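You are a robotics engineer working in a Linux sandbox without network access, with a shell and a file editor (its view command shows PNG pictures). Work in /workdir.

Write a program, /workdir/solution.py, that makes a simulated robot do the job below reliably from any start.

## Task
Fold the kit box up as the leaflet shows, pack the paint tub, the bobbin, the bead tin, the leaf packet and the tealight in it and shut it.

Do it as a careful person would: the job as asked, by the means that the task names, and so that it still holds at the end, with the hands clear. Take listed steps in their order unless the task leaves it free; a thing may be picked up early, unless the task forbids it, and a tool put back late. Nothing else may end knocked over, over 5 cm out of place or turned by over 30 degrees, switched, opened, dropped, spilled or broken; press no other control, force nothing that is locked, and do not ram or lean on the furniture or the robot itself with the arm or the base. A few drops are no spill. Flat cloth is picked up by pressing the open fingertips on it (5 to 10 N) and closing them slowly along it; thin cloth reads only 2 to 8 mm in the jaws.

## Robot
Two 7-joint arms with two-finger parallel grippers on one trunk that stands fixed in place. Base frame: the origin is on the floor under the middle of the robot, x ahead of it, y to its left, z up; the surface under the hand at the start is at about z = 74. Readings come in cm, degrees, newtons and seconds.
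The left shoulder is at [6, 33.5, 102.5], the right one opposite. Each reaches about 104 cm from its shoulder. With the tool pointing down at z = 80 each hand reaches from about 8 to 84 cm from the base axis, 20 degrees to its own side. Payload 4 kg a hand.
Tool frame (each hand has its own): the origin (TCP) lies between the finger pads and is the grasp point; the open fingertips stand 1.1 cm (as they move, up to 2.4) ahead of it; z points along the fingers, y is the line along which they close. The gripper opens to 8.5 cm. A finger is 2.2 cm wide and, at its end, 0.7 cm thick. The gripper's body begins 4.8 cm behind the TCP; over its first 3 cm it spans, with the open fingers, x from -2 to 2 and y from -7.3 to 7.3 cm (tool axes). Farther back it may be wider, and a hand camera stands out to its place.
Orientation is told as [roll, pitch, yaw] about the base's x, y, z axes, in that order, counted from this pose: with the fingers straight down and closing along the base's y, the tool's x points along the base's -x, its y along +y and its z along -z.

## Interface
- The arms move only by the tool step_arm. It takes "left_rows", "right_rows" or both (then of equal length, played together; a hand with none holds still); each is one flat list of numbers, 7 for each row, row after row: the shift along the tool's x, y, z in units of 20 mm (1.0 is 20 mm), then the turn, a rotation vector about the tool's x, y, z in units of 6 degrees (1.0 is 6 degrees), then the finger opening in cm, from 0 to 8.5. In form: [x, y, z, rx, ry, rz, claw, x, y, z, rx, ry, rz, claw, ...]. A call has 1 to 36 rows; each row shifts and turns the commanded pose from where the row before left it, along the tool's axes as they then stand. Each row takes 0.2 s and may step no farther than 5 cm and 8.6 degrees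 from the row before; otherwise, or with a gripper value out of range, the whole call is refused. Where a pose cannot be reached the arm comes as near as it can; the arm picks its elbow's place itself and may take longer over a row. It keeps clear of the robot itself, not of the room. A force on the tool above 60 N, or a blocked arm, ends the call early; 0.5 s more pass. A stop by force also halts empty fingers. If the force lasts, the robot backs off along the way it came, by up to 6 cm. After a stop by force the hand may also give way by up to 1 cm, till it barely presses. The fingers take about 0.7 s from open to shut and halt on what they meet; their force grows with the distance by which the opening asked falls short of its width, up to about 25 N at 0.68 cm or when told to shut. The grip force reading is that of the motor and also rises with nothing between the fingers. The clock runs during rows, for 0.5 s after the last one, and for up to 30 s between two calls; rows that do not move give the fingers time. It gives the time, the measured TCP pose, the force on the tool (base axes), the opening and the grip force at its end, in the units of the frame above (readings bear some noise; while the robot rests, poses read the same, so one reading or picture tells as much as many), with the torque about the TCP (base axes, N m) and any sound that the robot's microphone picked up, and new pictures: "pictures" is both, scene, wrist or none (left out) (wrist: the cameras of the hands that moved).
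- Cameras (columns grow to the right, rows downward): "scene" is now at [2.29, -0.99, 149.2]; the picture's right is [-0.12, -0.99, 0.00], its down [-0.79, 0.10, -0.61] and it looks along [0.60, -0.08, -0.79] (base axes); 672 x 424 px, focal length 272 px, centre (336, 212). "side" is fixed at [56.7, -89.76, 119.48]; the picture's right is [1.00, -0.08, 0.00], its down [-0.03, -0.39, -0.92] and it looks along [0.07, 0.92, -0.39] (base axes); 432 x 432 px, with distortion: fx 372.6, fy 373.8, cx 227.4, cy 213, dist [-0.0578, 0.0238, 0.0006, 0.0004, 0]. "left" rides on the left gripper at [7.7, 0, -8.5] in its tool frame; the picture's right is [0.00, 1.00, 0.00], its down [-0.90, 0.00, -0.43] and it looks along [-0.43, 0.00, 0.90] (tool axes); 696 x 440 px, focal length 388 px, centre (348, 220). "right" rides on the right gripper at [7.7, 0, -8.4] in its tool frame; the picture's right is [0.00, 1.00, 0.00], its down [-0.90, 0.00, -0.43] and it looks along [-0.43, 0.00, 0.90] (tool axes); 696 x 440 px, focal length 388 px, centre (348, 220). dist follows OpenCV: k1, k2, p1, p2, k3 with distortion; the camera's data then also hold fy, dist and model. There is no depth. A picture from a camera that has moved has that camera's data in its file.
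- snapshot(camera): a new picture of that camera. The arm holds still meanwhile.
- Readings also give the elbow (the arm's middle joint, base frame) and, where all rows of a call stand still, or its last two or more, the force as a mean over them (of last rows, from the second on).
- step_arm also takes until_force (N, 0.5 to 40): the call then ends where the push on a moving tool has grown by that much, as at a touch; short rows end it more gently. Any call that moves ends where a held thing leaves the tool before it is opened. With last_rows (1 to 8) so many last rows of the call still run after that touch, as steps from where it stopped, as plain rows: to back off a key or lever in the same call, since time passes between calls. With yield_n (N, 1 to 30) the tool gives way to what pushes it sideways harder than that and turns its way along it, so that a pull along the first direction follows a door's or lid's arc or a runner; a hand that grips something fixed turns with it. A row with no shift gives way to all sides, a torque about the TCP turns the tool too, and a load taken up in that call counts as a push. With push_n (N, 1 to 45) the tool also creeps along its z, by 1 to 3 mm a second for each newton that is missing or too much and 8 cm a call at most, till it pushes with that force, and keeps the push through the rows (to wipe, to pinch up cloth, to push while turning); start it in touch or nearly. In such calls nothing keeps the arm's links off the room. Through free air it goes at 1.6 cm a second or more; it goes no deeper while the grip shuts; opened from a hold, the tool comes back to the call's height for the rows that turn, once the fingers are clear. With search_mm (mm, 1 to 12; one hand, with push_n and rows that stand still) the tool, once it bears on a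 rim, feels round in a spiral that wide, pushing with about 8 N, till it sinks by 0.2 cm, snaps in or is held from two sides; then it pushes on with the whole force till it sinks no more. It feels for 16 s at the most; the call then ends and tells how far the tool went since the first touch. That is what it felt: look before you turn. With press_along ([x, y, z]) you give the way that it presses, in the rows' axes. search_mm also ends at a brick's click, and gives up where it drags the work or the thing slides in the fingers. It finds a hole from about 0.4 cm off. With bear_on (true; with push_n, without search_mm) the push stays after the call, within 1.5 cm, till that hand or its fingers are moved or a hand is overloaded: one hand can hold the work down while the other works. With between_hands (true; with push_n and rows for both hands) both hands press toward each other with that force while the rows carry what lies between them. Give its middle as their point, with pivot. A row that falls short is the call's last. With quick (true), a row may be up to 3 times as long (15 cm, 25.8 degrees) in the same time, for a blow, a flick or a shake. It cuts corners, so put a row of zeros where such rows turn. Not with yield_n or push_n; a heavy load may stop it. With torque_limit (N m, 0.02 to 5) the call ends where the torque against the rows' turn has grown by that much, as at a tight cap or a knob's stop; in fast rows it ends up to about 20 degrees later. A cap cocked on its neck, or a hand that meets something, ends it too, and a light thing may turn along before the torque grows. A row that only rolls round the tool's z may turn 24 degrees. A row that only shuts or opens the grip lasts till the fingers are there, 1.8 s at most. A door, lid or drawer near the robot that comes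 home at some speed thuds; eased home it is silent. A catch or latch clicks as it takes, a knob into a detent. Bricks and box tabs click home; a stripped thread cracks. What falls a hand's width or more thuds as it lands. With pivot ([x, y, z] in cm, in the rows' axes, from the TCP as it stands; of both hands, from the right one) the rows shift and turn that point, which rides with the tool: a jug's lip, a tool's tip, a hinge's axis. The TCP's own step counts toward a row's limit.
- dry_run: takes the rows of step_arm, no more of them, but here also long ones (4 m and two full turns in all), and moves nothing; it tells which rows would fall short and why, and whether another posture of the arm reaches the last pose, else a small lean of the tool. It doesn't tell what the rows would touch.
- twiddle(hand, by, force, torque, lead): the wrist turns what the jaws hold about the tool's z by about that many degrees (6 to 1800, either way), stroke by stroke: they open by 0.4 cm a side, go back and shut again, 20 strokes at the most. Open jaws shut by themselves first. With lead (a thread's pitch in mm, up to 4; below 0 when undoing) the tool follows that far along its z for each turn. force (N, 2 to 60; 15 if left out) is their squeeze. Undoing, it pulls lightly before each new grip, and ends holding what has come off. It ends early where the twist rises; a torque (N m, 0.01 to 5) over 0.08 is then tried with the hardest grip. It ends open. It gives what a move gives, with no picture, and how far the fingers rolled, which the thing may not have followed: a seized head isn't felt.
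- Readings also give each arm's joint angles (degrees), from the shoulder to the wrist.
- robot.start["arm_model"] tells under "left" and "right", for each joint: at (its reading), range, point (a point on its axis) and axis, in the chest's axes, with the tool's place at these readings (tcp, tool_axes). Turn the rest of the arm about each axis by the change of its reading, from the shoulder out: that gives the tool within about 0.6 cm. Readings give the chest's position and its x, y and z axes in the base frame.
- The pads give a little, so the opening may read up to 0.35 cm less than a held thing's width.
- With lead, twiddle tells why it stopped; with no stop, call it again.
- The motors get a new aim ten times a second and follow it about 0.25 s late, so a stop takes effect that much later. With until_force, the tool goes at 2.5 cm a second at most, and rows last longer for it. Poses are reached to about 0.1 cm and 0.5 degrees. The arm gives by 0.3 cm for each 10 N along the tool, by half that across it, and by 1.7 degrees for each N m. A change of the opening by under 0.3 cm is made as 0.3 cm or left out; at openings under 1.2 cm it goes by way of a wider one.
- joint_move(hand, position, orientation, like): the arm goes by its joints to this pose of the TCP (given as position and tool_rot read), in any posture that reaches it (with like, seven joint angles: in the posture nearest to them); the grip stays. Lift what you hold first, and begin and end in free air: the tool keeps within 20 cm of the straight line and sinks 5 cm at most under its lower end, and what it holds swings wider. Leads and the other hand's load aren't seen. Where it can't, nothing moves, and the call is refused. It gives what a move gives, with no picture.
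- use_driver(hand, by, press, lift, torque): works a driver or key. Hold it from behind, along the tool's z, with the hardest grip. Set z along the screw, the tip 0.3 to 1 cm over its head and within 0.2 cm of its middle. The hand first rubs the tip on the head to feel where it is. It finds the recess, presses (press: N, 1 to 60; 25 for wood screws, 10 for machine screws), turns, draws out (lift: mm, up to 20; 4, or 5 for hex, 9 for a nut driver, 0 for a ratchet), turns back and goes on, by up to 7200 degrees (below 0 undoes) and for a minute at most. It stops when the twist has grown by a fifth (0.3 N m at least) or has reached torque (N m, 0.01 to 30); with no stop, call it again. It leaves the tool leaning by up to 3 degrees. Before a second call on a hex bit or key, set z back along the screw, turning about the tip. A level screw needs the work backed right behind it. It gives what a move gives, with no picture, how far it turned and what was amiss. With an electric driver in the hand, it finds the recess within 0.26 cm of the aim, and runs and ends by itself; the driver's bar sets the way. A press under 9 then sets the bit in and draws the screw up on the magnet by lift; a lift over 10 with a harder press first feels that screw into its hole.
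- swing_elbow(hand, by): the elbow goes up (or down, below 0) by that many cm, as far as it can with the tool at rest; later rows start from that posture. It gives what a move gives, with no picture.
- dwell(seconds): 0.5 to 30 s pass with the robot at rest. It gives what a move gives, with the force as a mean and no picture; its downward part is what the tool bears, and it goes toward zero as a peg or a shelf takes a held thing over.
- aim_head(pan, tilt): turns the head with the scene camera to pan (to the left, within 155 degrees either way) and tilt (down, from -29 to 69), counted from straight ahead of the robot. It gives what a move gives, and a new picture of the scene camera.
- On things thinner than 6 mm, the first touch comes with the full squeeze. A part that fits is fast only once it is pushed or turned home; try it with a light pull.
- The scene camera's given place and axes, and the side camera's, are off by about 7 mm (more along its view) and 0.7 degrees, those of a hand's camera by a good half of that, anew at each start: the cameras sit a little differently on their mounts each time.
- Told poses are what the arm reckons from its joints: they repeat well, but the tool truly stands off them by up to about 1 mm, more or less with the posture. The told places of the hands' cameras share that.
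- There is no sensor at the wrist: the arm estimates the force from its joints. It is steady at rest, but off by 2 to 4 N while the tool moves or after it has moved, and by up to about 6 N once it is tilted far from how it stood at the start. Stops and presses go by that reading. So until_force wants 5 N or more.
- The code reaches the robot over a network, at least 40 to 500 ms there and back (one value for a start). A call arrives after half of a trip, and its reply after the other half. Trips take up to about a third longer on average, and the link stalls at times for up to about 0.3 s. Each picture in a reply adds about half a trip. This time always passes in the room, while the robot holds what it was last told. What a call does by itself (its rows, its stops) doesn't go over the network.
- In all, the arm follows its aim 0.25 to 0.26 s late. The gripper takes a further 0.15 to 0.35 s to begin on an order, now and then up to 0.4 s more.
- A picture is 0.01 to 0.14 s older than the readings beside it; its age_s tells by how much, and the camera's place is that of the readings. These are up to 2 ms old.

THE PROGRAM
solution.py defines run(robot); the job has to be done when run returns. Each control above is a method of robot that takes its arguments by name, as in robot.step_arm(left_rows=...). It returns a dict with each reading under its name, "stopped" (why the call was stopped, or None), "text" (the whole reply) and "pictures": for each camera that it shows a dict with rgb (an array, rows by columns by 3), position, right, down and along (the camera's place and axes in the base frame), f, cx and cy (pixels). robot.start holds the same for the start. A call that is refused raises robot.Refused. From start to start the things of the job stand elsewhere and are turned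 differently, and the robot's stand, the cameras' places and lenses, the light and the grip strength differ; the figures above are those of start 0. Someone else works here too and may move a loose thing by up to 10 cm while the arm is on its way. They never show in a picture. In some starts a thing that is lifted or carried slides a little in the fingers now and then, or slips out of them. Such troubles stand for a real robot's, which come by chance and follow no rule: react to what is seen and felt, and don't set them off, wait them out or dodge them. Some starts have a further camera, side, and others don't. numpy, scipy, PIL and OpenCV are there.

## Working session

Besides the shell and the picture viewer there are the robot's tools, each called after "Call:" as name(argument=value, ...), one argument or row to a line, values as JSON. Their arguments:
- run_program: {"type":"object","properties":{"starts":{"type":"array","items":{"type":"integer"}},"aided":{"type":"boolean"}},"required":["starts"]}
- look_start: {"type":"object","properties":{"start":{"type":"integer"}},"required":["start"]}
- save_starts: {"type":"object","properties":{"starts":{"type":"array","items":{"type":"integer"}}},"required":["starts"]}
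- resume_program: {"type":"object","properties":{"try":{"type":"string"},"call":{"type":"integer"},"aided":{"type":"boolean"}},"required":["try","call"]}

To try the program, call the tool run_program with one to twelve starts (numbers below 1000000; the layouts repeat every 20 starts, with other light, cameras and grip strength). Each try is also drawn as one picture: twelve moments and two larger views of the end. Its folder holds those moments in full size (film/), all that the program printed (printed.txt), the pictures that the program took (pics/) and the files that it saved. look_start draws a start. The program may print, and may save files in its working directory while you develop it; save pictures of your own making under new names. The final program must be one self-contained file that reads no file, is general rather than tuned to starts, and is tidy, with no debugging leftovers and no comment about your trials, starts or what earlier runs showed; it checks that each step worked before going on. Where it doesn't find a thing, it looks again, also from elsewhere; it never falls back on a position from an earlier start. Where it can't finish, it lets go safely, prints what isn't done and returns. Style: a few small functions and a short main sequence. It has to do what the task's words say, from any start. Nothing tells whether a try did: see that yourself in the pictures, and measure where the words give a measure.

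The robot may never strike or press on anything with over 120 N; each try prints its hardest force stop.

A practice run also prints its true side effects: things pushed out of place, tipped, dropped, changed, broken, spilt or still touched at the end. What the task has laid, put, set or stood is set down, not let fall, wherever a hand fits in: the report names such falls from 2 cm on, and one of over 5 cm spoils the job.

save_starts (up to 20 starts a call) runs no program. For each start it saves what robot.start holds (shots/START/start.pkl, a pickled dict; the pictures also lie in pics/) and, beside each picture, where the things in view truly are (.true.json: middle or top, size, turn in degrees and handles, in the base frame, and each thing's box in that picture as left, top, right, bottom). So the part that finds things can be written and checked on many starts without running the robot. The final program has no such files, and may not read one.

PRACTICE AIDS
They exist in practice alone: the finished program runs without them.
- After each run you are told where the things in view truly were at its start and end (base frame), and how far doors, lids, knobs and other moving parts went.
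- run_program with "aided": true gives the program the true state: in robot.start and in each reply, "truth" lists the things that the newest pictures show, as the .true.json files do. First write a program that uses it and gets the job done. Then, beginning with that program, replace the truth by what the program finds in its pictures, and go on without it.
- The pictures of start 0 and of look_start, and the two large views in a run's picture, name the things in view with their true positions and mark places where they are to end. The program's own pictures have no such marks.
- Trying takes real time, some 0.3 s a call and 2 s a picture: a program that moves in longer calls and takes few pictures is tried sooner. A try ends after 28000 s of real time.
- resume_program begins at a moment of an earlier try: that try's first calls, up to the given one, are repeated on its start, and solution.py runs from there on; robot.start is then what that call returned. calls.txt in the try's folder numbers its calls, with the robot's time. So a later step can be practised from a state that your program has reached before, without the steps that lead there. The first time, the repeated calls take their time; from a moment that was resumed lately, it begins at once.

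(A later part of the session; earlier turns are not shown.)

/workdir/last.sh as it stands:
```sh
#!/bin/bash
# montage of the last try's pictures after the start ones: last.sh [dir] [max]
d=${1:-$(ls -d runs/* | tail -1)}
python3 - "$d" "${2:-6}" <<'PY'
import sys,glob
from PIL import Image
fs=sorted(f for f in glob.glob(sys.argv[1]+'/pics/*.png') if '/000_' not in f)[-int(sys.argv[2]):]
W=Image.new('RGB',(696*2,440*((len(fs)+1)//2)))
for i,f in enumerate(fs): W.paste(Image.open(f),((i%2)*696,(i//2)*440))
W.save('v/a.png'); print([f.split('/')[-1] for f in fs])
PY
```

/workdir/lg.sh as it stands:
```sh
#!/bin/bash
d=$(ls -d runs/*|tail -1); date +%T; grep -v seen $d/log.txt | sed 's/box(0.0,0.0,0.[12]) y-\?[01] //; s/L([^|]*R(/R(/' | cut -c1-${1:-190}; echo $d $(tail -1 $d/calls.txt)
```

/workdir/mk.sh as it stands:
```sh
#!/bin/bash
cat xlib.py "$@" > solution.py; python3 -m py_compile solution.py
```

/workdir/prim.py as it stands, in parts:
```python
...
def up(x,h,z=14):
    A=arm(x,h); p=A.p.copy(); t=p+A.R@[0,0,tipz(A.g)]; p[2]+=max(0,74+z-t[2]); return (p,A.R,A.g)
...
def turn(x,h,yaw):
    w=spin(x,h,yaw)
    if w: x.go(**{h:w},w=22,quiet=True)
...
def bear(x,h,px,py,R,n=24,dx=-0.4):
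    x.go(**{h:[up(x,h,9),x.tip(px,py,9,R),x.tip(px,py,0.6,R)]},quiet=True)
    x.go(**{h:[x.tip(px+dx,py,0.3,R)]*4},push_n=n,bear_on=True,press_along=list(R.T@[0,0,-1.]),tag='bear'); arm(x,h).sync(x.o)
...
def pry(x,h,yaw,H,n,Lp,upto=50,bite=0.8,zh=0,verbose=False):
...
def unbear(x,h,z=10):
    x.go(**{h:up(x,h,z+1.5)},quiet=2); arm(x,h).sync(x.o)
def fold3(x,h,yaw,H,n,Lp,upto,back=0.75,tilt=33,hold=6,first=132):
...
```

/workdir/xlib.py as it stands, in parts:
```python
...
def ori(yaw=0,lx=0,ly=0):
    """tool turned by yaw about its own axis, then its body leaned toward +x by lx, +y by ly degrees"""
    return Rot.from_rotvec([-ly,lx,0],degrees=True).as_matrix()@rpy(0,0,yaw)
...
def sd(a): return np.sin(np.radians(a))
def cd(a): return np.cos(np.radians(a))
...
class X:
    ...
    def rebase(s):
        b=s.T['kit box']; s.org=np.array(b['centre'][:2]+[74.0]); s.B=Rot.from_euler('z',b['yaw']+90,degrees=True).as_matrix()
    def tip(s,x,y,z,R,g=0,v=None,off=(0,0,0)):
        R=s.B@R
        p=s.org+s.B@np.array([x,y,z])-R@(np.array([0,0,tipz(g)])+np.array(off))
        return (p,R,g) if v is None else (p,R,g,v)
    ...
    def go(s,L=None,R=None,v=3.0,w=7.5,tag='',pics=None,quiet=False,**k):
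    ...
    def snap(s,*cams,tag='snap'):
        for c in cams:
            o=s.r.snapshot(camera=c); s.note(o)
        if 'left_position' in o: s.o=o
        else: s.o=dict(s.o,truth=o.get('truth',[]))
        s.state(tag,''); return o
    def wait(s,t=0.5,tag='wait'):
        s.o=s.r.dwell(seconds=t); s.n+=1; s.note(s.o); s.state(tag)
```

Call:
resume_program(
  try="037_start9",
  call=102,
  aided=true,
)

```text
start 9: the program ran to its end; ended at 296 s after 7 calls; force stops 0; side effects: kit box is still touched; picture: runs/038_start9/film.png
truly, at the start (base frame, cm): kit box middle [52.5, -18.0, 74.1], turned -90.0 degrees; paint tub middle [61.0, 16.0, 76.4], turned -90.0 degrees; kit box inside top [52.7, -18.0, 74.3], turned -90.0 degrees; bobbin middle [61.0, 6.0, 76.1], turned -90.0 degrees; bead tin middle [53.5, 11.0, 76.0], turned -90.0 degrees; leaf packet middle [46.0, 16.0, 75.9], turned -90.0 degrees; tealight middle [46.0, 5.5, 76.4], turned -90.0 degrees; kit box right side middle [52.5, -30.1, 74.1], turned to 0.0 degrees (shut 90.0, open 0.0); kit box right front ear middle [42.8, -30.1, 74.1], turned to -0.0 degrees (shut 90.0, open 0.0); goods work board middle [53.5, 11.0, 74.4], turned -90.0 degrees; kit box front wall middle [42.9, -18.0, 74.1], turned to -0.0 degrees (shut 90.0, open 0.0); kit box wall top middle [40.1, -18.0, 74.1], turned to -0.0 degrees (shut 90.0, open 0.0); kit box inner wall middle [37.4, -18.0, 74.1], turned to -0.0 degrees (shut 90.0, open 0.0); kit box right back ear middle [62.1, -30.1, 74.1], turned to 0.0 degrees (shut 90.0, open 0.0); kit box back wall middle [62.2, -18.0, 74.1], turned to -0.0 degrees (shut 90.0, open 0.0); kit box left side middle [52.5, -5.9, 74.1], turned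 to 0.0 degrees (shut 90.0, open 0.0)
truly, at the end (base frame, cm): kit box middle [52.9, -18.1, 74.1], turned -91.0 degrees; paint tub middle [61.0, 16.0, 76.4], turned -90.0 degrees; kit box inside top [53.1, -18.1, 74.3], turned -91.0 degrees; bobbin middle [61.0, 6.0, 76.1], turned -90.0 degrees; bead tin middle [53.5, 11.0, 76.0], turned -90.0 degrees; leaf packet middle [46.0, 16.0, 75.9], turned -90.0 degrees; tealight middle [46.0, 5.5, 76.4], turned -90.0 degrees; kit box right back ear middle [60.6, -25.4, 76.6], turned to 67.3 degrees (shut 90.0, open 0.0); kit box back wall middle [62.5, -18.3, 74.1], turned to 0.0 degrees (shut 90.0, open 0.0); kit box right side middle [52.7, -27.7, 76.6], turned to 90.2 degrees (shut 90.0, open 0.0); kit box wall top middle [46.1, -18.0, 79.1], turned to 88.2 degrees (shut 90.0, open 0.0); kit box left back ear middle [60.7, -11.2, 76.6], turned to 72.7 degrees (shut 90.0, open 0.0); kit box inner wall middle [46.4, -18.0, 76.7], turned to 90.9 degrees (shut 90.0, open 0.0); kit box front wall middle [45.7, -17.9, 76.6], turned to 89.4 degrees (shut 90.0, open 0.0); kit box right front ear middle [45.9, -24.7, 76.6], turned to 89.6 degrees (shut 90.0, open 0.0); kit box left side middle [53.1, -8.4, 76.6], turned to 89.3 degrees (shut 90.0, open 0.0)
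truly, parts that move: kit box right side turns from 90 (shut) to 0 (open) degrees: 0 at the start, 0 to 90.4 on the way, 90.2 at the end; kit box right front ear turns from 90 (shut) to 0 (open) degrees: -0 at the start, -0 to 98.8 on the way, 89.6 at the end; kit box front wall turns from 90 (shut) to 0 (open) degrees: -0 at the start, -0 to 91.5 on the way, 89.4 at the end; kit box wall top turns from 90 (shut) to 0 (open) degrees: -0 at the start, -0 to 97.4 on the way, 88.2 at the end; kit box inner wall turns from 90 (shut) to 0 (open) degrees: -0 at the start, -0 to 109.2 on the way, 90.9 at the end; kit box right back ear turns from 90 (shut) to 0 (open) degrees: 0 at the start, 0 to 67.3 on the way, 67.3 at the end; kit box back wall turns from 90 (shut) to 0 (open) degrees: -0 at the start, -0 to -0 on the way, 0 at the end; kit box left side turns from 90 (shut) to 0 (open) degrees: 0 at the start, 0 to 90.3 on the way, 89.3 at the end
```

```bash
cd /workdir; ./lg.sh 300
```

```text
07:31:48
[z5.0] #2 L(-6.28,1.56,5.19) F(0.5,0.7,2.9) | RS=90 LFE=90 RFE=90 LBE=73 RBE=67 FW=90 WT=78 IW=101  
[z4.6] #3 L(-6.27,1.59,5.11) e(0.0,0.1,0.5) F(0.0,1.3,8.0) | WT=81 IW=98  ['heard: click, click']
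[z4.2] #4 L(-6.17,1.56,5.05) e(0.1,0.1,0.8) F(-0.7,2.7,12.6) | FW=90  
[z3.8] #5 L(-6.14,1.57,4.93) e(0.2,0.1,1.1) F(-0.9,3.3,16.6) | WT=88 IW=91  
3, 58.4, -57.8, 81.3, -111.4]
left_elbow: [18.18, -4.4, 117.49]
right_position: [56.37, -20.46, 76.7]
right_tool_rot: [-18.9, -10.8, -178.9]
right_contact_force: [1.6, -1.2, 23.7]
right_still pressing with: 24
right_ft_torque: [0.16, 0.09, 0.29]
right_grip_width: 0.0
right_finger_force: 20.6
right_joint angles: [-1.4, 53.9, -7.1, 81.0, -16.3, 56.4, 6.4]
right_elbow: [39.91, -34.39, 127.28]
left joints allow a turn about the tool's z of: [330.0, -70.0]
chest position: [-0.07, 0.03, 102.47]
chest axes: [[1.0, 0.0, 0.0007], [0.0, 1.0, -0.0003], [-0.0007, 0.0003, 1.0]]
head pan, tilt: [-6.3, 55.5]
[up] #6 L(-6.31,1.57,12.05) F(1.0,-0.1,-0.3) | LS=89 FW=89  
[wait] #7 R(3.05,-1.53,0.45) F(1.3,-1.2,24.2) |   
runs/038_start9 109 296.0 s dwell
```

```bash
cd /workdir
cat >> prim.py <<'EOF'
def drag(x,h,yaw,dx,Y=0):
    R=ori(yaw); T=x.tip
    x.go(**{h:[up(x,h,9),T(-6.78,Y,9,R,4),T(-6.78,Y,9,R,4),T(-6.78,Y,2,R,4),T(-6.78,Y,2,R,0),T(-6.78,Y,2,R,0)]},v=2,tag='pinch')
    x.go(**{h:[T(-6.78+dx,Y,2,R,0)]},v=1,tag='drag')
    x.go(**{h:[T(-6.78+dx,Y,2,R,4)]*2+[T(-6.78+dx,Y,9,R,4)]},tag='free'); x.rebase()
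def back_up(x,h,Y):
    pry(x,h,0,(7.15,Y),(1,0),22.25,36,bite=0.6,verbose=True); x.rebase()
EOF
cat > e19.py <<'EOF'
def run(robot):
    x=X(robot); T=x.tip; x.rebase(); x.R.yaw=-180; x.L.yaw=270
    unbear(x,'R',12); x.go(R=T(8,-12,14,ori(-180)),quiet=True); turn(x,'R',0)
    drag(x,'L',270,-7.3)
    turn(x,'L',180)
    bear(x,'L',-1,2,ori(180,-15,22)); x.rebase()
    x.go(R=T(18,-5,16,ori(0)),pics='both',tag='look')
    back_up(x,'R',-3)
    x.snap('side')
EOF
./mk.sh prim.py e19.py
```

```text
(no output)
```

Call:
resume_program(
  try="038_start9",
  call=109,
  aided=true,
)

```text
start 9: the program crashed; ended at 341 s after 19 calls; force stops 0; side effects: kit box is still touched; kit box left side is still touched; picture: runs/039_start9/film.png
truly, at the start (base frame, cm): kit box middle [52.5, -18.0, 74.1], turned -90.0 degrees; paint tub middle [61.0, 16.0, 76.4], turned -90.0 degrees; kit box inside top [52.7, -18.0, 74.3], turned -90.0 degrees; bobbin middle [61.0, 6.0, 76.1], turned -90.0 degrees; bead tin middle [53.5, 11.0, 76.0], turned -90.0 degrees; leaf packet middle [46.0, 16.0, 75.9], turned -90.0 degrees; tealight middle [46.0, 5.5, 76.4], turned -90.0 degrees; kit box right side middle [52.5, -30.1, 74.1], turned to 0.0 degrees (shut 90.0, open 0.0); kit box right front ear middle [42.8, -30.1, 74.1], turned to -0.0 degrees (shut 90.0, open 0.0); goods work board middle [53.5, 11.0, 74.4], turned -90.0 degrees; kit box front wall middle [42.9, -18.0, 74.1], turned to -0.0 degrees (shut 90.0, open 0.0); kit box wall top middle [40.1, -18.0, 74.1], turned to -0.0 degrees (shut 90.0, open 0.0); kit box inner wall middle [37.4, -18.0, 74.1], turned to -0.0 degrees (shut 90.0, open 0.0); kit box right back ear middle [62.1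, -30.1, 74.1], turned to 0.0 degrees (shut 90.0, open 0.0); kit box back wall middle [62.2, -18.0, 74.1], turned to -0.0 degrees (shut 90.0, open 0.0); kit box left side middle [52.5, -5.9, 74.1], turned to 0.0 degrees (shut 90.0, open 0.0)
truly, at the end (base frame, cm): kit box middle [45.6, -18.1, 74.1], turned -91.0 degrees; paint tub middle [61.0, 16.0, 76.4], turned -90.0 degrees; kit box inside top [45.8, -18.1, 74.3], turned -91.0 degrees; bobbin middle [61.0, 6.0, 76.1], turned -90.0 degrees; bead tin middle [53.5, 11.0, 76.0], turned -90.0 degrees; leaf packet middle [46.0, 16.0, 75.9], turned -90.0 degrees; tealight middle [46.0, 5.5, 76.4], turned -90.0 degrees; kit box inner wall middle [39.2, -17.9, 76.7], turned to 91.9 degrees (shut 90.0, open 0.0); kit box front wall middle [38.4, -17.9, 76.6], turned to 89.4 degrees (shut 90.0, open 0.0); kit box wall top middle [38.8, -17.9, 79.1], turned to 87.3 degrees (shut 90.0, open 0.0); kit box left front ear middle [38.9, -11.2, 76.7], turned to 89.6 degrees (shut 90.0, open 0.0); kit box left side middle [45.9, -8.4, 76.6], turned to 89.0 degrees (shut 90.0, open 0.0); kit box left back ear middle [53.4, -11.2, 76.6], turned to 72.7 degrees (shut 90.0, open 0.0); kit box back wall middle [55.3, -18.3, 74.1], turned to -0.0 degrees (shut 90.0, open 0.0); kit box right side middle [45.4, -27.7, 76.6], turned to 90.0 degrees (shut 90.0, open 0.0); kit box right back ear middle [53.3, -25.4, 76.6], turned to 67.4 degrees (shut 90.0, open 0.0)
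truly, parts that move: kit box right side turns from 90 (shut) to 0 (open) degrees: 0 at the start, 0 to 90.2 on the way, 90 at the end; kit box right front ear turns from 90 (shut) to 0 (open) degrees: -0 at the start, -0 to -0 on the way, -0 at the end; kit box front wall turns from 90 (shut) to 0 (open) degrees: -0 at the start, -0 to 90.5 on the way, 89.4 at the end; kit box wall top turns from 90 (shut) to 0 (open) degrees: -0 at the start, -0 to 88.4 on the way, 87.3 at the end; kit box inner wall turns from 90 (shut) to 0 (open) degrees: -0 at the start, -0 to 101.4 on the way, 91.9 at the end; kit box right back ear turns from 90 (shut) to 0 (open) degrees: 0 at the start, 0 to 67.4 on the way, 67.4 at the end; kit box back wall turns from 90 (shut) to 0 (open) degrees: -0 at the start, -0 to 5.9 on the way, -0 at the end; kit box left side turns from 90 (shut) to 0 (open) degrees: 0 at the start, 0 to 89.3 on the way, 89 at the end
unreachable off
```

```bash
cd /workdir; ./lg.sh 220; ./last.sh "" 4
```

```text
07:36:45
[pinch] #4 L(-6.73,-0.00,1.95) F(-0.2,-0.4,1.0) g0.96 | LS=89 RS=90 LFE=90 LBE=73 RBE=67 FW=90 WT=88 IW=92 box(0.2,0.0,0.2) y-1  
[drag] #5 L(-14.02,0.02,1.97) F(1.4,-0.8,1.1) g0.96 |  box(-7.1,0.1,0.2) y-1  
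[free] #6 L(-14.06,0.02,9.01) F(0.3,-1.1,-0.2) g4.04 | WT=87 box(-7.2,0.1,0.2) y-1  
[bear] #9 L(-0.98,1.98,0.42) e(0.4,-0.0,0.1) F(-2.1,4.9,23.5) |  box(0.1,0.0,0.1) y-1  
[look] #10 R(18.05,-4.91,15.96) F(1.0,0.0,-1.4) |   
z0=-0.00 r0=22.23
[pry] #15 R(30.30,-3.24,1.96) e(0.5,-0.2,0.0) F(10.5,-3.9,-0.6) | BW=2 LID=4 box(-0.2,-0.1,0.1) y-1  
[pry] #16 R(29.52,-3.23,5.75) e(0.4,-0.2,-0.0) F(9.8,-3.3,1.1) | BW=5 FL=2 box(-0.2,-0.1,0.1) y-1  
[pry] #17 R(27.98,-3.22,9.32) e(0.2,-0.2,-0.1) F(7.2,-2.7,0.3) | FL=4 box(-0.2,-0.1,0.1) y-1  
[pry] #18 R(25.82,-2.95,12.62) F(0.9,-0.1,-2.5) | BW=-0 box(-0.2,-0.1,0.1) y-1  
[off] #19 R(30.66,-2.91,13.17) e(-1.4,0.1,0.1) F(1.6,0.8,-0.4) |  box(-0.2,-0.1,0.1) y-1  ['right hand out of reach, approached as far as the arm can: row 6 (row 6: joint 4 at its end (1 is at the shoulder); short by 1.3
runs/039_start9 128 340.5 s step_arm
['158_right.png', '158_scene.png']
```

```bash
cd /workdir; cat >> prim.py <<'EOF'
def foldv(x,h,yaw,H,n,Lp,upto,back=0.85,hold=5,bite=0.4):
    """vertical tool, side face"""
    H=np.array([*H,0.]); n=np.array([*n,0.]); Z=np.array([0,0,1.]); R=ori(yaw); off=(-round(R[:,0]@n)*1.1,0,0)
    Q=lambda r,z,v=None:x.tip(*(H+n*r+Z*z),R,0,v,off); r=Lp-back
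    def C(a):
        if a<90:
            b=np.interp(a,[40,80],[bite,0]); return Q((Lp-b)*cd(a)+0.125*sd(a),max(0.25,0.125+(Lp-b)*sd(a)-back))
        return Q(r*cd(a)+0.125*sd(a),0.125+r*sd(a)-0.125*cd(a))
    x.go(**{h:[Q(Lp+1.2,3),Q(Lp+1.2,0.25)]},v=1.5,quiet=True)
    x.go(**{h:[C(14)]*2+[C(a) for a in np.linspace(15,90,16)]},v=0.5,tag='fold')
    x.go(**{h:[C(a) for a in np.linspace(95,upto,12)]},v=0.5,tag='over'); x.wait(hold)
    x.go(**{h:[C(a) for a in np.linspace(upto,90,8)]+[Q(1.5,Lp),Q(1.5,Lp+3)]},v=1,tag='release')
EOF
cat > e20.py <<'EOF'
def run(robot):
    x=X(robot); T=x.tip; x.snap('scene'); x.rebase(); x.R.yaw=0; x.L.yaw=270
    x.go(R=T(24,-6,16,ori(0)),L=up(x,'L',10),pics='both',tag='look')
    bear(x,'L',16,4,ori(270,-5,25)); x.rebase()
    pry(x,'R',0,(25.4,-4),(1,0),4.0); x.rebase()
    foldv(x,'R',0,(25.4,-4),(1,0),4.0,177)
    x.go(R=T(22,-8,12,ori(0)),pics='both',tag='look')
    pry(x,'R',0,(19,-9.2),(0,-1),4.1); x.rebase()
    fold3(x,'R',0,(19,-9.2),(0,-1),4.1,147,hold=4)
    x.go(R=T(22,-8,12,ori(0)),pics='both',tag='look')
EOF
./mk.sh prim.py e20.py
```

```text
(no output)
```

Call:
resume_program(
  try="039_start9",
  call=115,
  aided=true,
)

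```text
start 9: the program ran to its end; ended at 391 s after 29 calls; force stops 0; side effects: kit box lid is still touched; picture: runs/040_start9/film.png
truly, at the start (base frame, cm): kit box middle [52.5, -18.0, 74.1], turned -90.0 degrees; paint tub middle [61.0, 16.0, 76.4], turned -90.0 degrees; kit box inside top [52.7, -18.0, 74.3], turned -90.0 degrees; bobbin middle [61.0, 6.0, 76.1], turned -90.0 degrees; bead tin middle [53.5, 11.0, 76.0], turned -90.0 degrees; leaf packet middle [46.0, 16.0, 75.9], turned -90.0 degrees; tealight middle [46.0, 5.5, 76.4], turned -90.0 degrees; kit box right side middle [52.5, -30.1, 74.1], turned to 0.0 degrees (shut 90.0, open 0.0); kit box right front ear middle [42.8, -30.1, 74.1], turned to -0.0 degrees (shut 90.0, open 0.0); goods work board middle [53.5, 11.0, 74.4], turned -90.0 degrees; kit box front wall middle [42.9, -18.0, 74.1], turned to -0.0 degrees (shut 90.0, open 0.0); kit box wall top middle [40.1, -18.0, 74.1], turned to -0.0 degrees (shut 90.0, open 0.0); kit box inner wall middle [37.4, -18.0, 74.1], turned to -0.0 degrees (shut 90.0, open 0.0); kit box right back ear middle [62.1, -30.1, 74.1], turned to 0.0 degrees (shut 90.0, open 0.0); kit box back wall middle [62.2, -18.0, 74.1], turned to -0.0 degrees (shut 90.0, open 0.0); kit box left side middle [52.5, -5.9, 74.1], turned to 0.0 degrees (shut 90.0, open 0.0)
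truly, at the end (base frame, cm): kit box middle [45.4, -17.5, 74.2], turned -93.0 degrees; paint tub middle [61.0, 16.0, 76.4], turned -90.0 degrees; kit box inside top [45.6, -17.5, 74.3], turned -93.0 degrees; bobbin middle [61.0, 6.0, 76.1], turned -90.0 degrees; bead tin middle [53.5, 11.0, 76.0], turned -90.0 degrees; leaf packet middle [46.0, 16.0, 75.9], turned -90.0 degrees; tealight middle [46.0, 5.5, 76.4], turned -90.0 degrees; kit box lid middle [64.1, -18.6, 74.1], turned to 0.0 degrees (shut 90.0, open 0.0); kit box left lid wing middle [65.0, -7.6, 74.2], turned to 0.2 degrees (shut 90.0, open 0.0); kit box left back ear middle [53.4, -10.9, 76.6], turned to 72.6 degrees (shut 90.0, open 0.0); kit box back wall middle [55.0, -18.1, 74.1], turned to -0.0 degrees (shut 90.0, open 0.0); kit box right lid wing middle [63.8, -27.9, 76.0], turned to 87.0 degrees (shut 90.0, open 0.0); kit box lid flap middle [72.7, -19.1, 74.1], turned to 0.0 degrees (shut 90.0, open 0.0); kit box right back ear middle [52.8, -25.0, 76.6], turned to 67.3 degrees (shut 90.0, open 0.0); kit box left side middle [45.9, -7.8, 76.6], turned to 89.3 degrees (shut 90.0, open 0.0); kit box right side middle [44.8, -27.1, 76.6], turned to 90.2 degrees (shut 90.0, open 0.0)
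truly, parts that move: kit box right side turns from 90 (shut) to 0 (open) degrees: 0 at the start, 0 to 90.2 on the way, 90.2 at the end; kit box right front ear turns from 90 (shut) to 0 (open) degrees: -0 at the start, -0 to -0 on the way, -0 at the end; kit box front wall turns from 90 (shut) to 0 (open) degrees: -0 at the start, -0 to 89.5 on the way, 89.4 at the end; kit box wall top turns from 90 (shut) to 0 (open) degrees: -0 at the start, -0 to 88.4 on the way, 87.3 at the end; kit box inner wall turns from 90 (shut) to 0 (open) degrees: -0 at the start, -0 to 92.2 on the way, 91.9 at the end; kit box right back ear turns from 90 (shut) to 0 (open) degrees: 0 at the start, 0 to 67.3 on the way, 67.3 at the end; kit box back wall turns from 90 (shut) to 0 (open) degrees: -0 at the start, -0.1 to -0 on the way, -0 at the end; kit box left side turns from 90 (shut) to 0 (open) degrees: 0 at the start, 0 to 89.3 on the way, 89.3 at the end
```

```bash
cd /workdir; ./lg.sh 220; ./last.sh "" 6
```

```text
07:41:47
[snap] #0 | LS=89 RS=90 LFE=90 LBE=73 RBE=67 FW=89 WT=87 IW=92  
[look] #1 R(23.96,-5.99,16.00) F(1.4,-0.5,-0.9) |   
[bear] #3 L(16.02,4.07,0.56) e(0.4,0.1,0.3) F(-2.4,3.4,23.4) |   
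z0=-0.02 r0=3.99
[pry] #8 R(28.66,-3.91,2.27) F(0.1,-0.8,-1.4) |  box(-0.3,0.5,0.2) y-3  
[off] #9 R(32.11,-3.88,2.99) F(0.5,0.0,-0.7) |  box(-0.3,0.5,0.2) y-3  
[fold] #11 R(26.69,-3.91,3.14) F(0.6,0.1,-1.7) |  box(0.0,0.0,0.2) y-3  
[over] #12 R(23.37,-3.89,0.34) F(1.2,0.7,0.7) |  box(0.0,0.0,0.2) y-3  
[wait] #13 R(23.37,-3.86,0.35) F(1.2,0.7,0.8) |  box(0.0,0.0,0.2) y-3  
[release] #14 R(28.03,-3.86,6.89) F(1.1,0.2,-1.5) |  box(0.0,0.0,0.2) y-3  
[look] #15 R(22.05,-7.86,12.00) F(0.4,1.2,-1.0) |  box(0.0,0.0,0.2) y-3  
z0=-0.03 r0=4.11
[pry] #20 R(19.05,-12.91,2.59) e(0.0,-0.9,0.1) F(-0.2,-12.0,4.4) | RW=41 box(0.0,0.0,0.2) y-3  
[off] #21 R(18.97,-15.37,3.05) F(1.4,0.2,-0.1) | RW=16 box(0.0,0.0,0.2) y-3  
[fold] #23 R(19.03,-7.66,2.46) F(2.6,-2.2,1.1) | RW=130 box(0.0,0.0,0.2) y-3  
[over] #24 R(19.04,-7.33,2.18) F(2.0,-2.1,2.4) | RW=137 box(0.0,0.0,0.2) y-3  
[over] #25 R(19.00,-6.97,1.74) F(1.8,-1.4,3.7) | RW=148 box(0.0,0.0,0.2) y-3  
[wait] #26 R(19.00,-6.95,1.72) F(2.0,-1.1,3.3) |  box(0.0,0.0,0.2) y-3  
[release] #27 R(19.00,-12.86,5.71) F(0.9,-0.2,-1.4) | RW=87 box(0.0,0.0,0.2) y-3  
[look] #28 R(22.03,-8.17,11.99) F(1.8,-1.0,-0.9) |  box(0.0,0.0,0.2) y-3  
runs/040_start9 144 390.9 s step_arm
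['157_right.png', '157_scene.png', '173_right.png', '173_scene.png', '187_right.png', '187_scene.png']
```

```bash
cd /workdir; ls; cat xlib.py
```

```text
__pycache__
e1.py
e10.py
e11.py
e12.py
e13.py
e14.py
e15.py
e16.py
e17.py
e18.py
e19.py
e2.py
e20.py
e3.py
e4.py
e5.py
e6.py
e7.py
e8.py
e9.py
last.sh
lg.sh
lib0.py
mk.sh
ortho.py
pics
prim.py
runs
shots
solution.py
start0
v
xlib.py
import numpy as np, cv2
from scipy.spatial.transform import Rotation as Rot, Slerp
np.set_printoptions(precision=2,suppress=True,linewidth=200)
def log(*a):
    with open('log.txt','a') as f: print(*a,file=f)
R0=np.diag([-1.,1,-1])
def rpy(r=0,p=0,y=0): return Rot.from_euler('xyz',[r,p,y],degrees=True).as_matrix()@R0
def to_rpy(R): return Rot.from_matrix(R@R0).as_euler('xyz',degrees=True)
def ori(yaw=0,lx=0,ly=0):
    """tool turned by yaw about its own axis, then its body leaned toward +x by lx, +y by ly degrees"""
    return Rot.from_rotvec([-ly,lx,0],degrees=True).as_matrix()@rpy(0,0,yaw)
def tipz(w): return 1.1+np.sqrt(5.749**2-(w/2-0.55)**2)-4.4
def sd(a): return np.sin(np.radians(a))
def cd(a): return np.cos(np.radians(a))
SHORT={'left side':'LS','right side':'RS','left front ear':'LFE','right front ear':'RFE','left back ear':'LBE','right back ear':'RBE','front wall':'FW','wall top':'WT','inner wall':'IW','back wall':'BW','lid':'LID','left lid wing':'LW','right lid wing':'RW','lid flap':'FL'}
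class Arm:
    def __init__(s,name,o):
        s.n=name; s.sync(o); s.g=o[name+'_grip_width']; s.g=8.5 if s.g>8.3 else (0 if s.g<0.2 else s.g)
    def sync(s,o):
        s.p=np.array(o[s.n+'_position']); s.R=rpy(*o[s.n+'_tool_rot'])
    def row(s,p,R,g):
        r=list(s.R.T@(p-s.p)/2)+list(Rot.from_matrix(s.R.T@R).as_rotvec(degrees=True)/6)+[g]
        s.p,s.R,s.g=np.array(p),R,g
        return [float(x) for x in r]
    def plan(s,wps,v,w):
        p,R,g=s.p,s.R,s.g; out=[]
        for wp in wps:
            q,Q,h=wp[:3]; vv=wp[3] if len(wp)>3 else v
            rv=Rot.from_matrix(R.T@Q).as_rotvec()
            n=max(1,int(np.ceil(max(np.linalg.norm(q-p)/vv,np.degrees(np.linalg.norm(rv))/w)-1e-6)))
            off=np.array([0,0,tipz(h)]); a=p+R@off; b=q+Q@off
            for i in range(1,n+1):
                Ri=R@Rot.from_rotvec(rv*i/n).as_matrix()
                out.append((a+(b-a)*i/n-Ri@off,Ri,h))
            p,R,g=q,Q,h
        return out
class X:
    def __init__(s,robot,org=None):
        s.r=robot; s.o=robot.start; s.L=Arm('left',s.o); s.R=Arm('right',s.o)
        s.n=0; s.T={}; s.note(s.o)
        s.org=np.array(org if org is not None else s.T['kit box']['centre'][:2]+[74.0]); s.B=np.eye(3)
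    def note(s,o):
        for t in o.get('truth',[]) if isinstance(o.get('truth',[]),list) else o['truth']['things']: s.T[t['name']]=t
    def rebase(s):
        b=s.T['kit box']; s.org=np.array(b['centre'][:2]+[74.0]); s.B=Rot.from_euler('z',b['yaw']+90,degrees=True).as_matrix()
    def tip(s,x,y,z,R,g=0,v=None,off=(0,0,0)):
        R=s.B@R
        p=s.org+s.B@np.array([x,y,z])-R@(np.array([0,0,tipz(g)])+np.array(off))
        return (p,R,g) if v is None else (p,R,g,v)
    def state(s,tag='',hands='lr'):
        o=s.o; t=o.get('truth',[])
        d={SHORT[q['name'][8:]]:q['now'] for q in t if 'now' in q}; old=s.__dict__.setdefault('ang',{})
        ch=[k for k in SHORT.values() if k in d and abs(d[k]-old.get(k,0))>0.9]
        a=' '.join(f"{k}={d[k]:.0f}" for k in ch); old.update({k:d[k] for k in ch})
        f=lambda v,n=2:','.join(f'{c:.{n}f}' for c in v)
        b=''.join(f"box({f(np.array(q['centre'])-s.org,1)}) y{q['yaw']+90:.0f}"+(f" tilt{q['tilt']}" if q['tilt'] else '') for q in t if q['name']=='kit box')
        h=''
        for A in (s.L,s.R):
            if A.n[0] not in hands: continue
            R=rpy(*o[A.n+'_tool_rot']); p=np.array(o[A.n+'_position']); g=o[A.n+'_grip_width']
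            e=np.linalg.norm(p-A.p)
            h+=f" {A.n[0].upper()}({f(s.B.T@(p+R@[0,0,tipz(g)]-s.org))})"+(f" e({f(p-A.p,1)})" if e>0.25 else '')+f" F({f(o[A.n+'_contact_force'],1)})"+(f" g{g}" if g>0.01 else '')
        ex=[l[:200] for l in o['text'].split('\n') if not l.startswith(('t:','left_','right_','chest','head','truth','right joints','left joints','stopped'))]
        log(f"[{tag}] #{s.n}{h} | {a} {b} {(o['stopped'] or '')[:70]} {ex or ''}")
    def go(s,L=None,R=None,v=3.0,w=7.5,tag='',pics=None,quiet=False,**k):
        pl={A:A.plan(wp if isinstance(wp,list) else [wp],v,w) for A,wp in ((s.L,L),(s.R,R)) if wp is not None}
        n=max(len(p) for p in pl.values())
        for i in range(0,n,36):
            rows={A.n+'_rows':sum((A.row(*p[min(j,len(p)-1)]) for j in range(i,min(n,i+36))),[]) for A,p in pl.items()}
            kk=dict(k)
            if pics and i+36>=n: kk['pictures']=pics
            s.o=s.r.step_arm(**rows,**kk); s.n+=1; s.note(s.o)
            if s.o['stopped']: break
        off=max(np.linalg.norm(np.array(s.o[A.n+'_position'])-A.p) for A in pl)
        if not quiet or (quiet!=2 and (off>0.5 or s.o["stopped"])): s.state(tag,''.join(A.n[0] for A in pl))
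        if 'out of reach' in s.o['text']:
            if quiet: s.state(tag,''.join(A.n[0] for A in pl))
            raise SystemExit('unreachable '+tag)
        if s.o['stopped']:
            for A in (s.L,s.R): A.sync(s.o)
        return s.o
    def snap(s,*cams,tag='snap'):
        for c in cams:
            o=s.r.snapshot(camera=c); s.note(o)
        if 'left_position' in o: s.o=o
        else: s.o=dict(s.o,truth=o.get('truth',[]))
        s.state(tag,''); return o
    def wait(s,t=0.5,tag='wait'):
        s.o=s.r.dwell(seconds=t); s.n+=1; s.note(s.o); s.state(tag)
```

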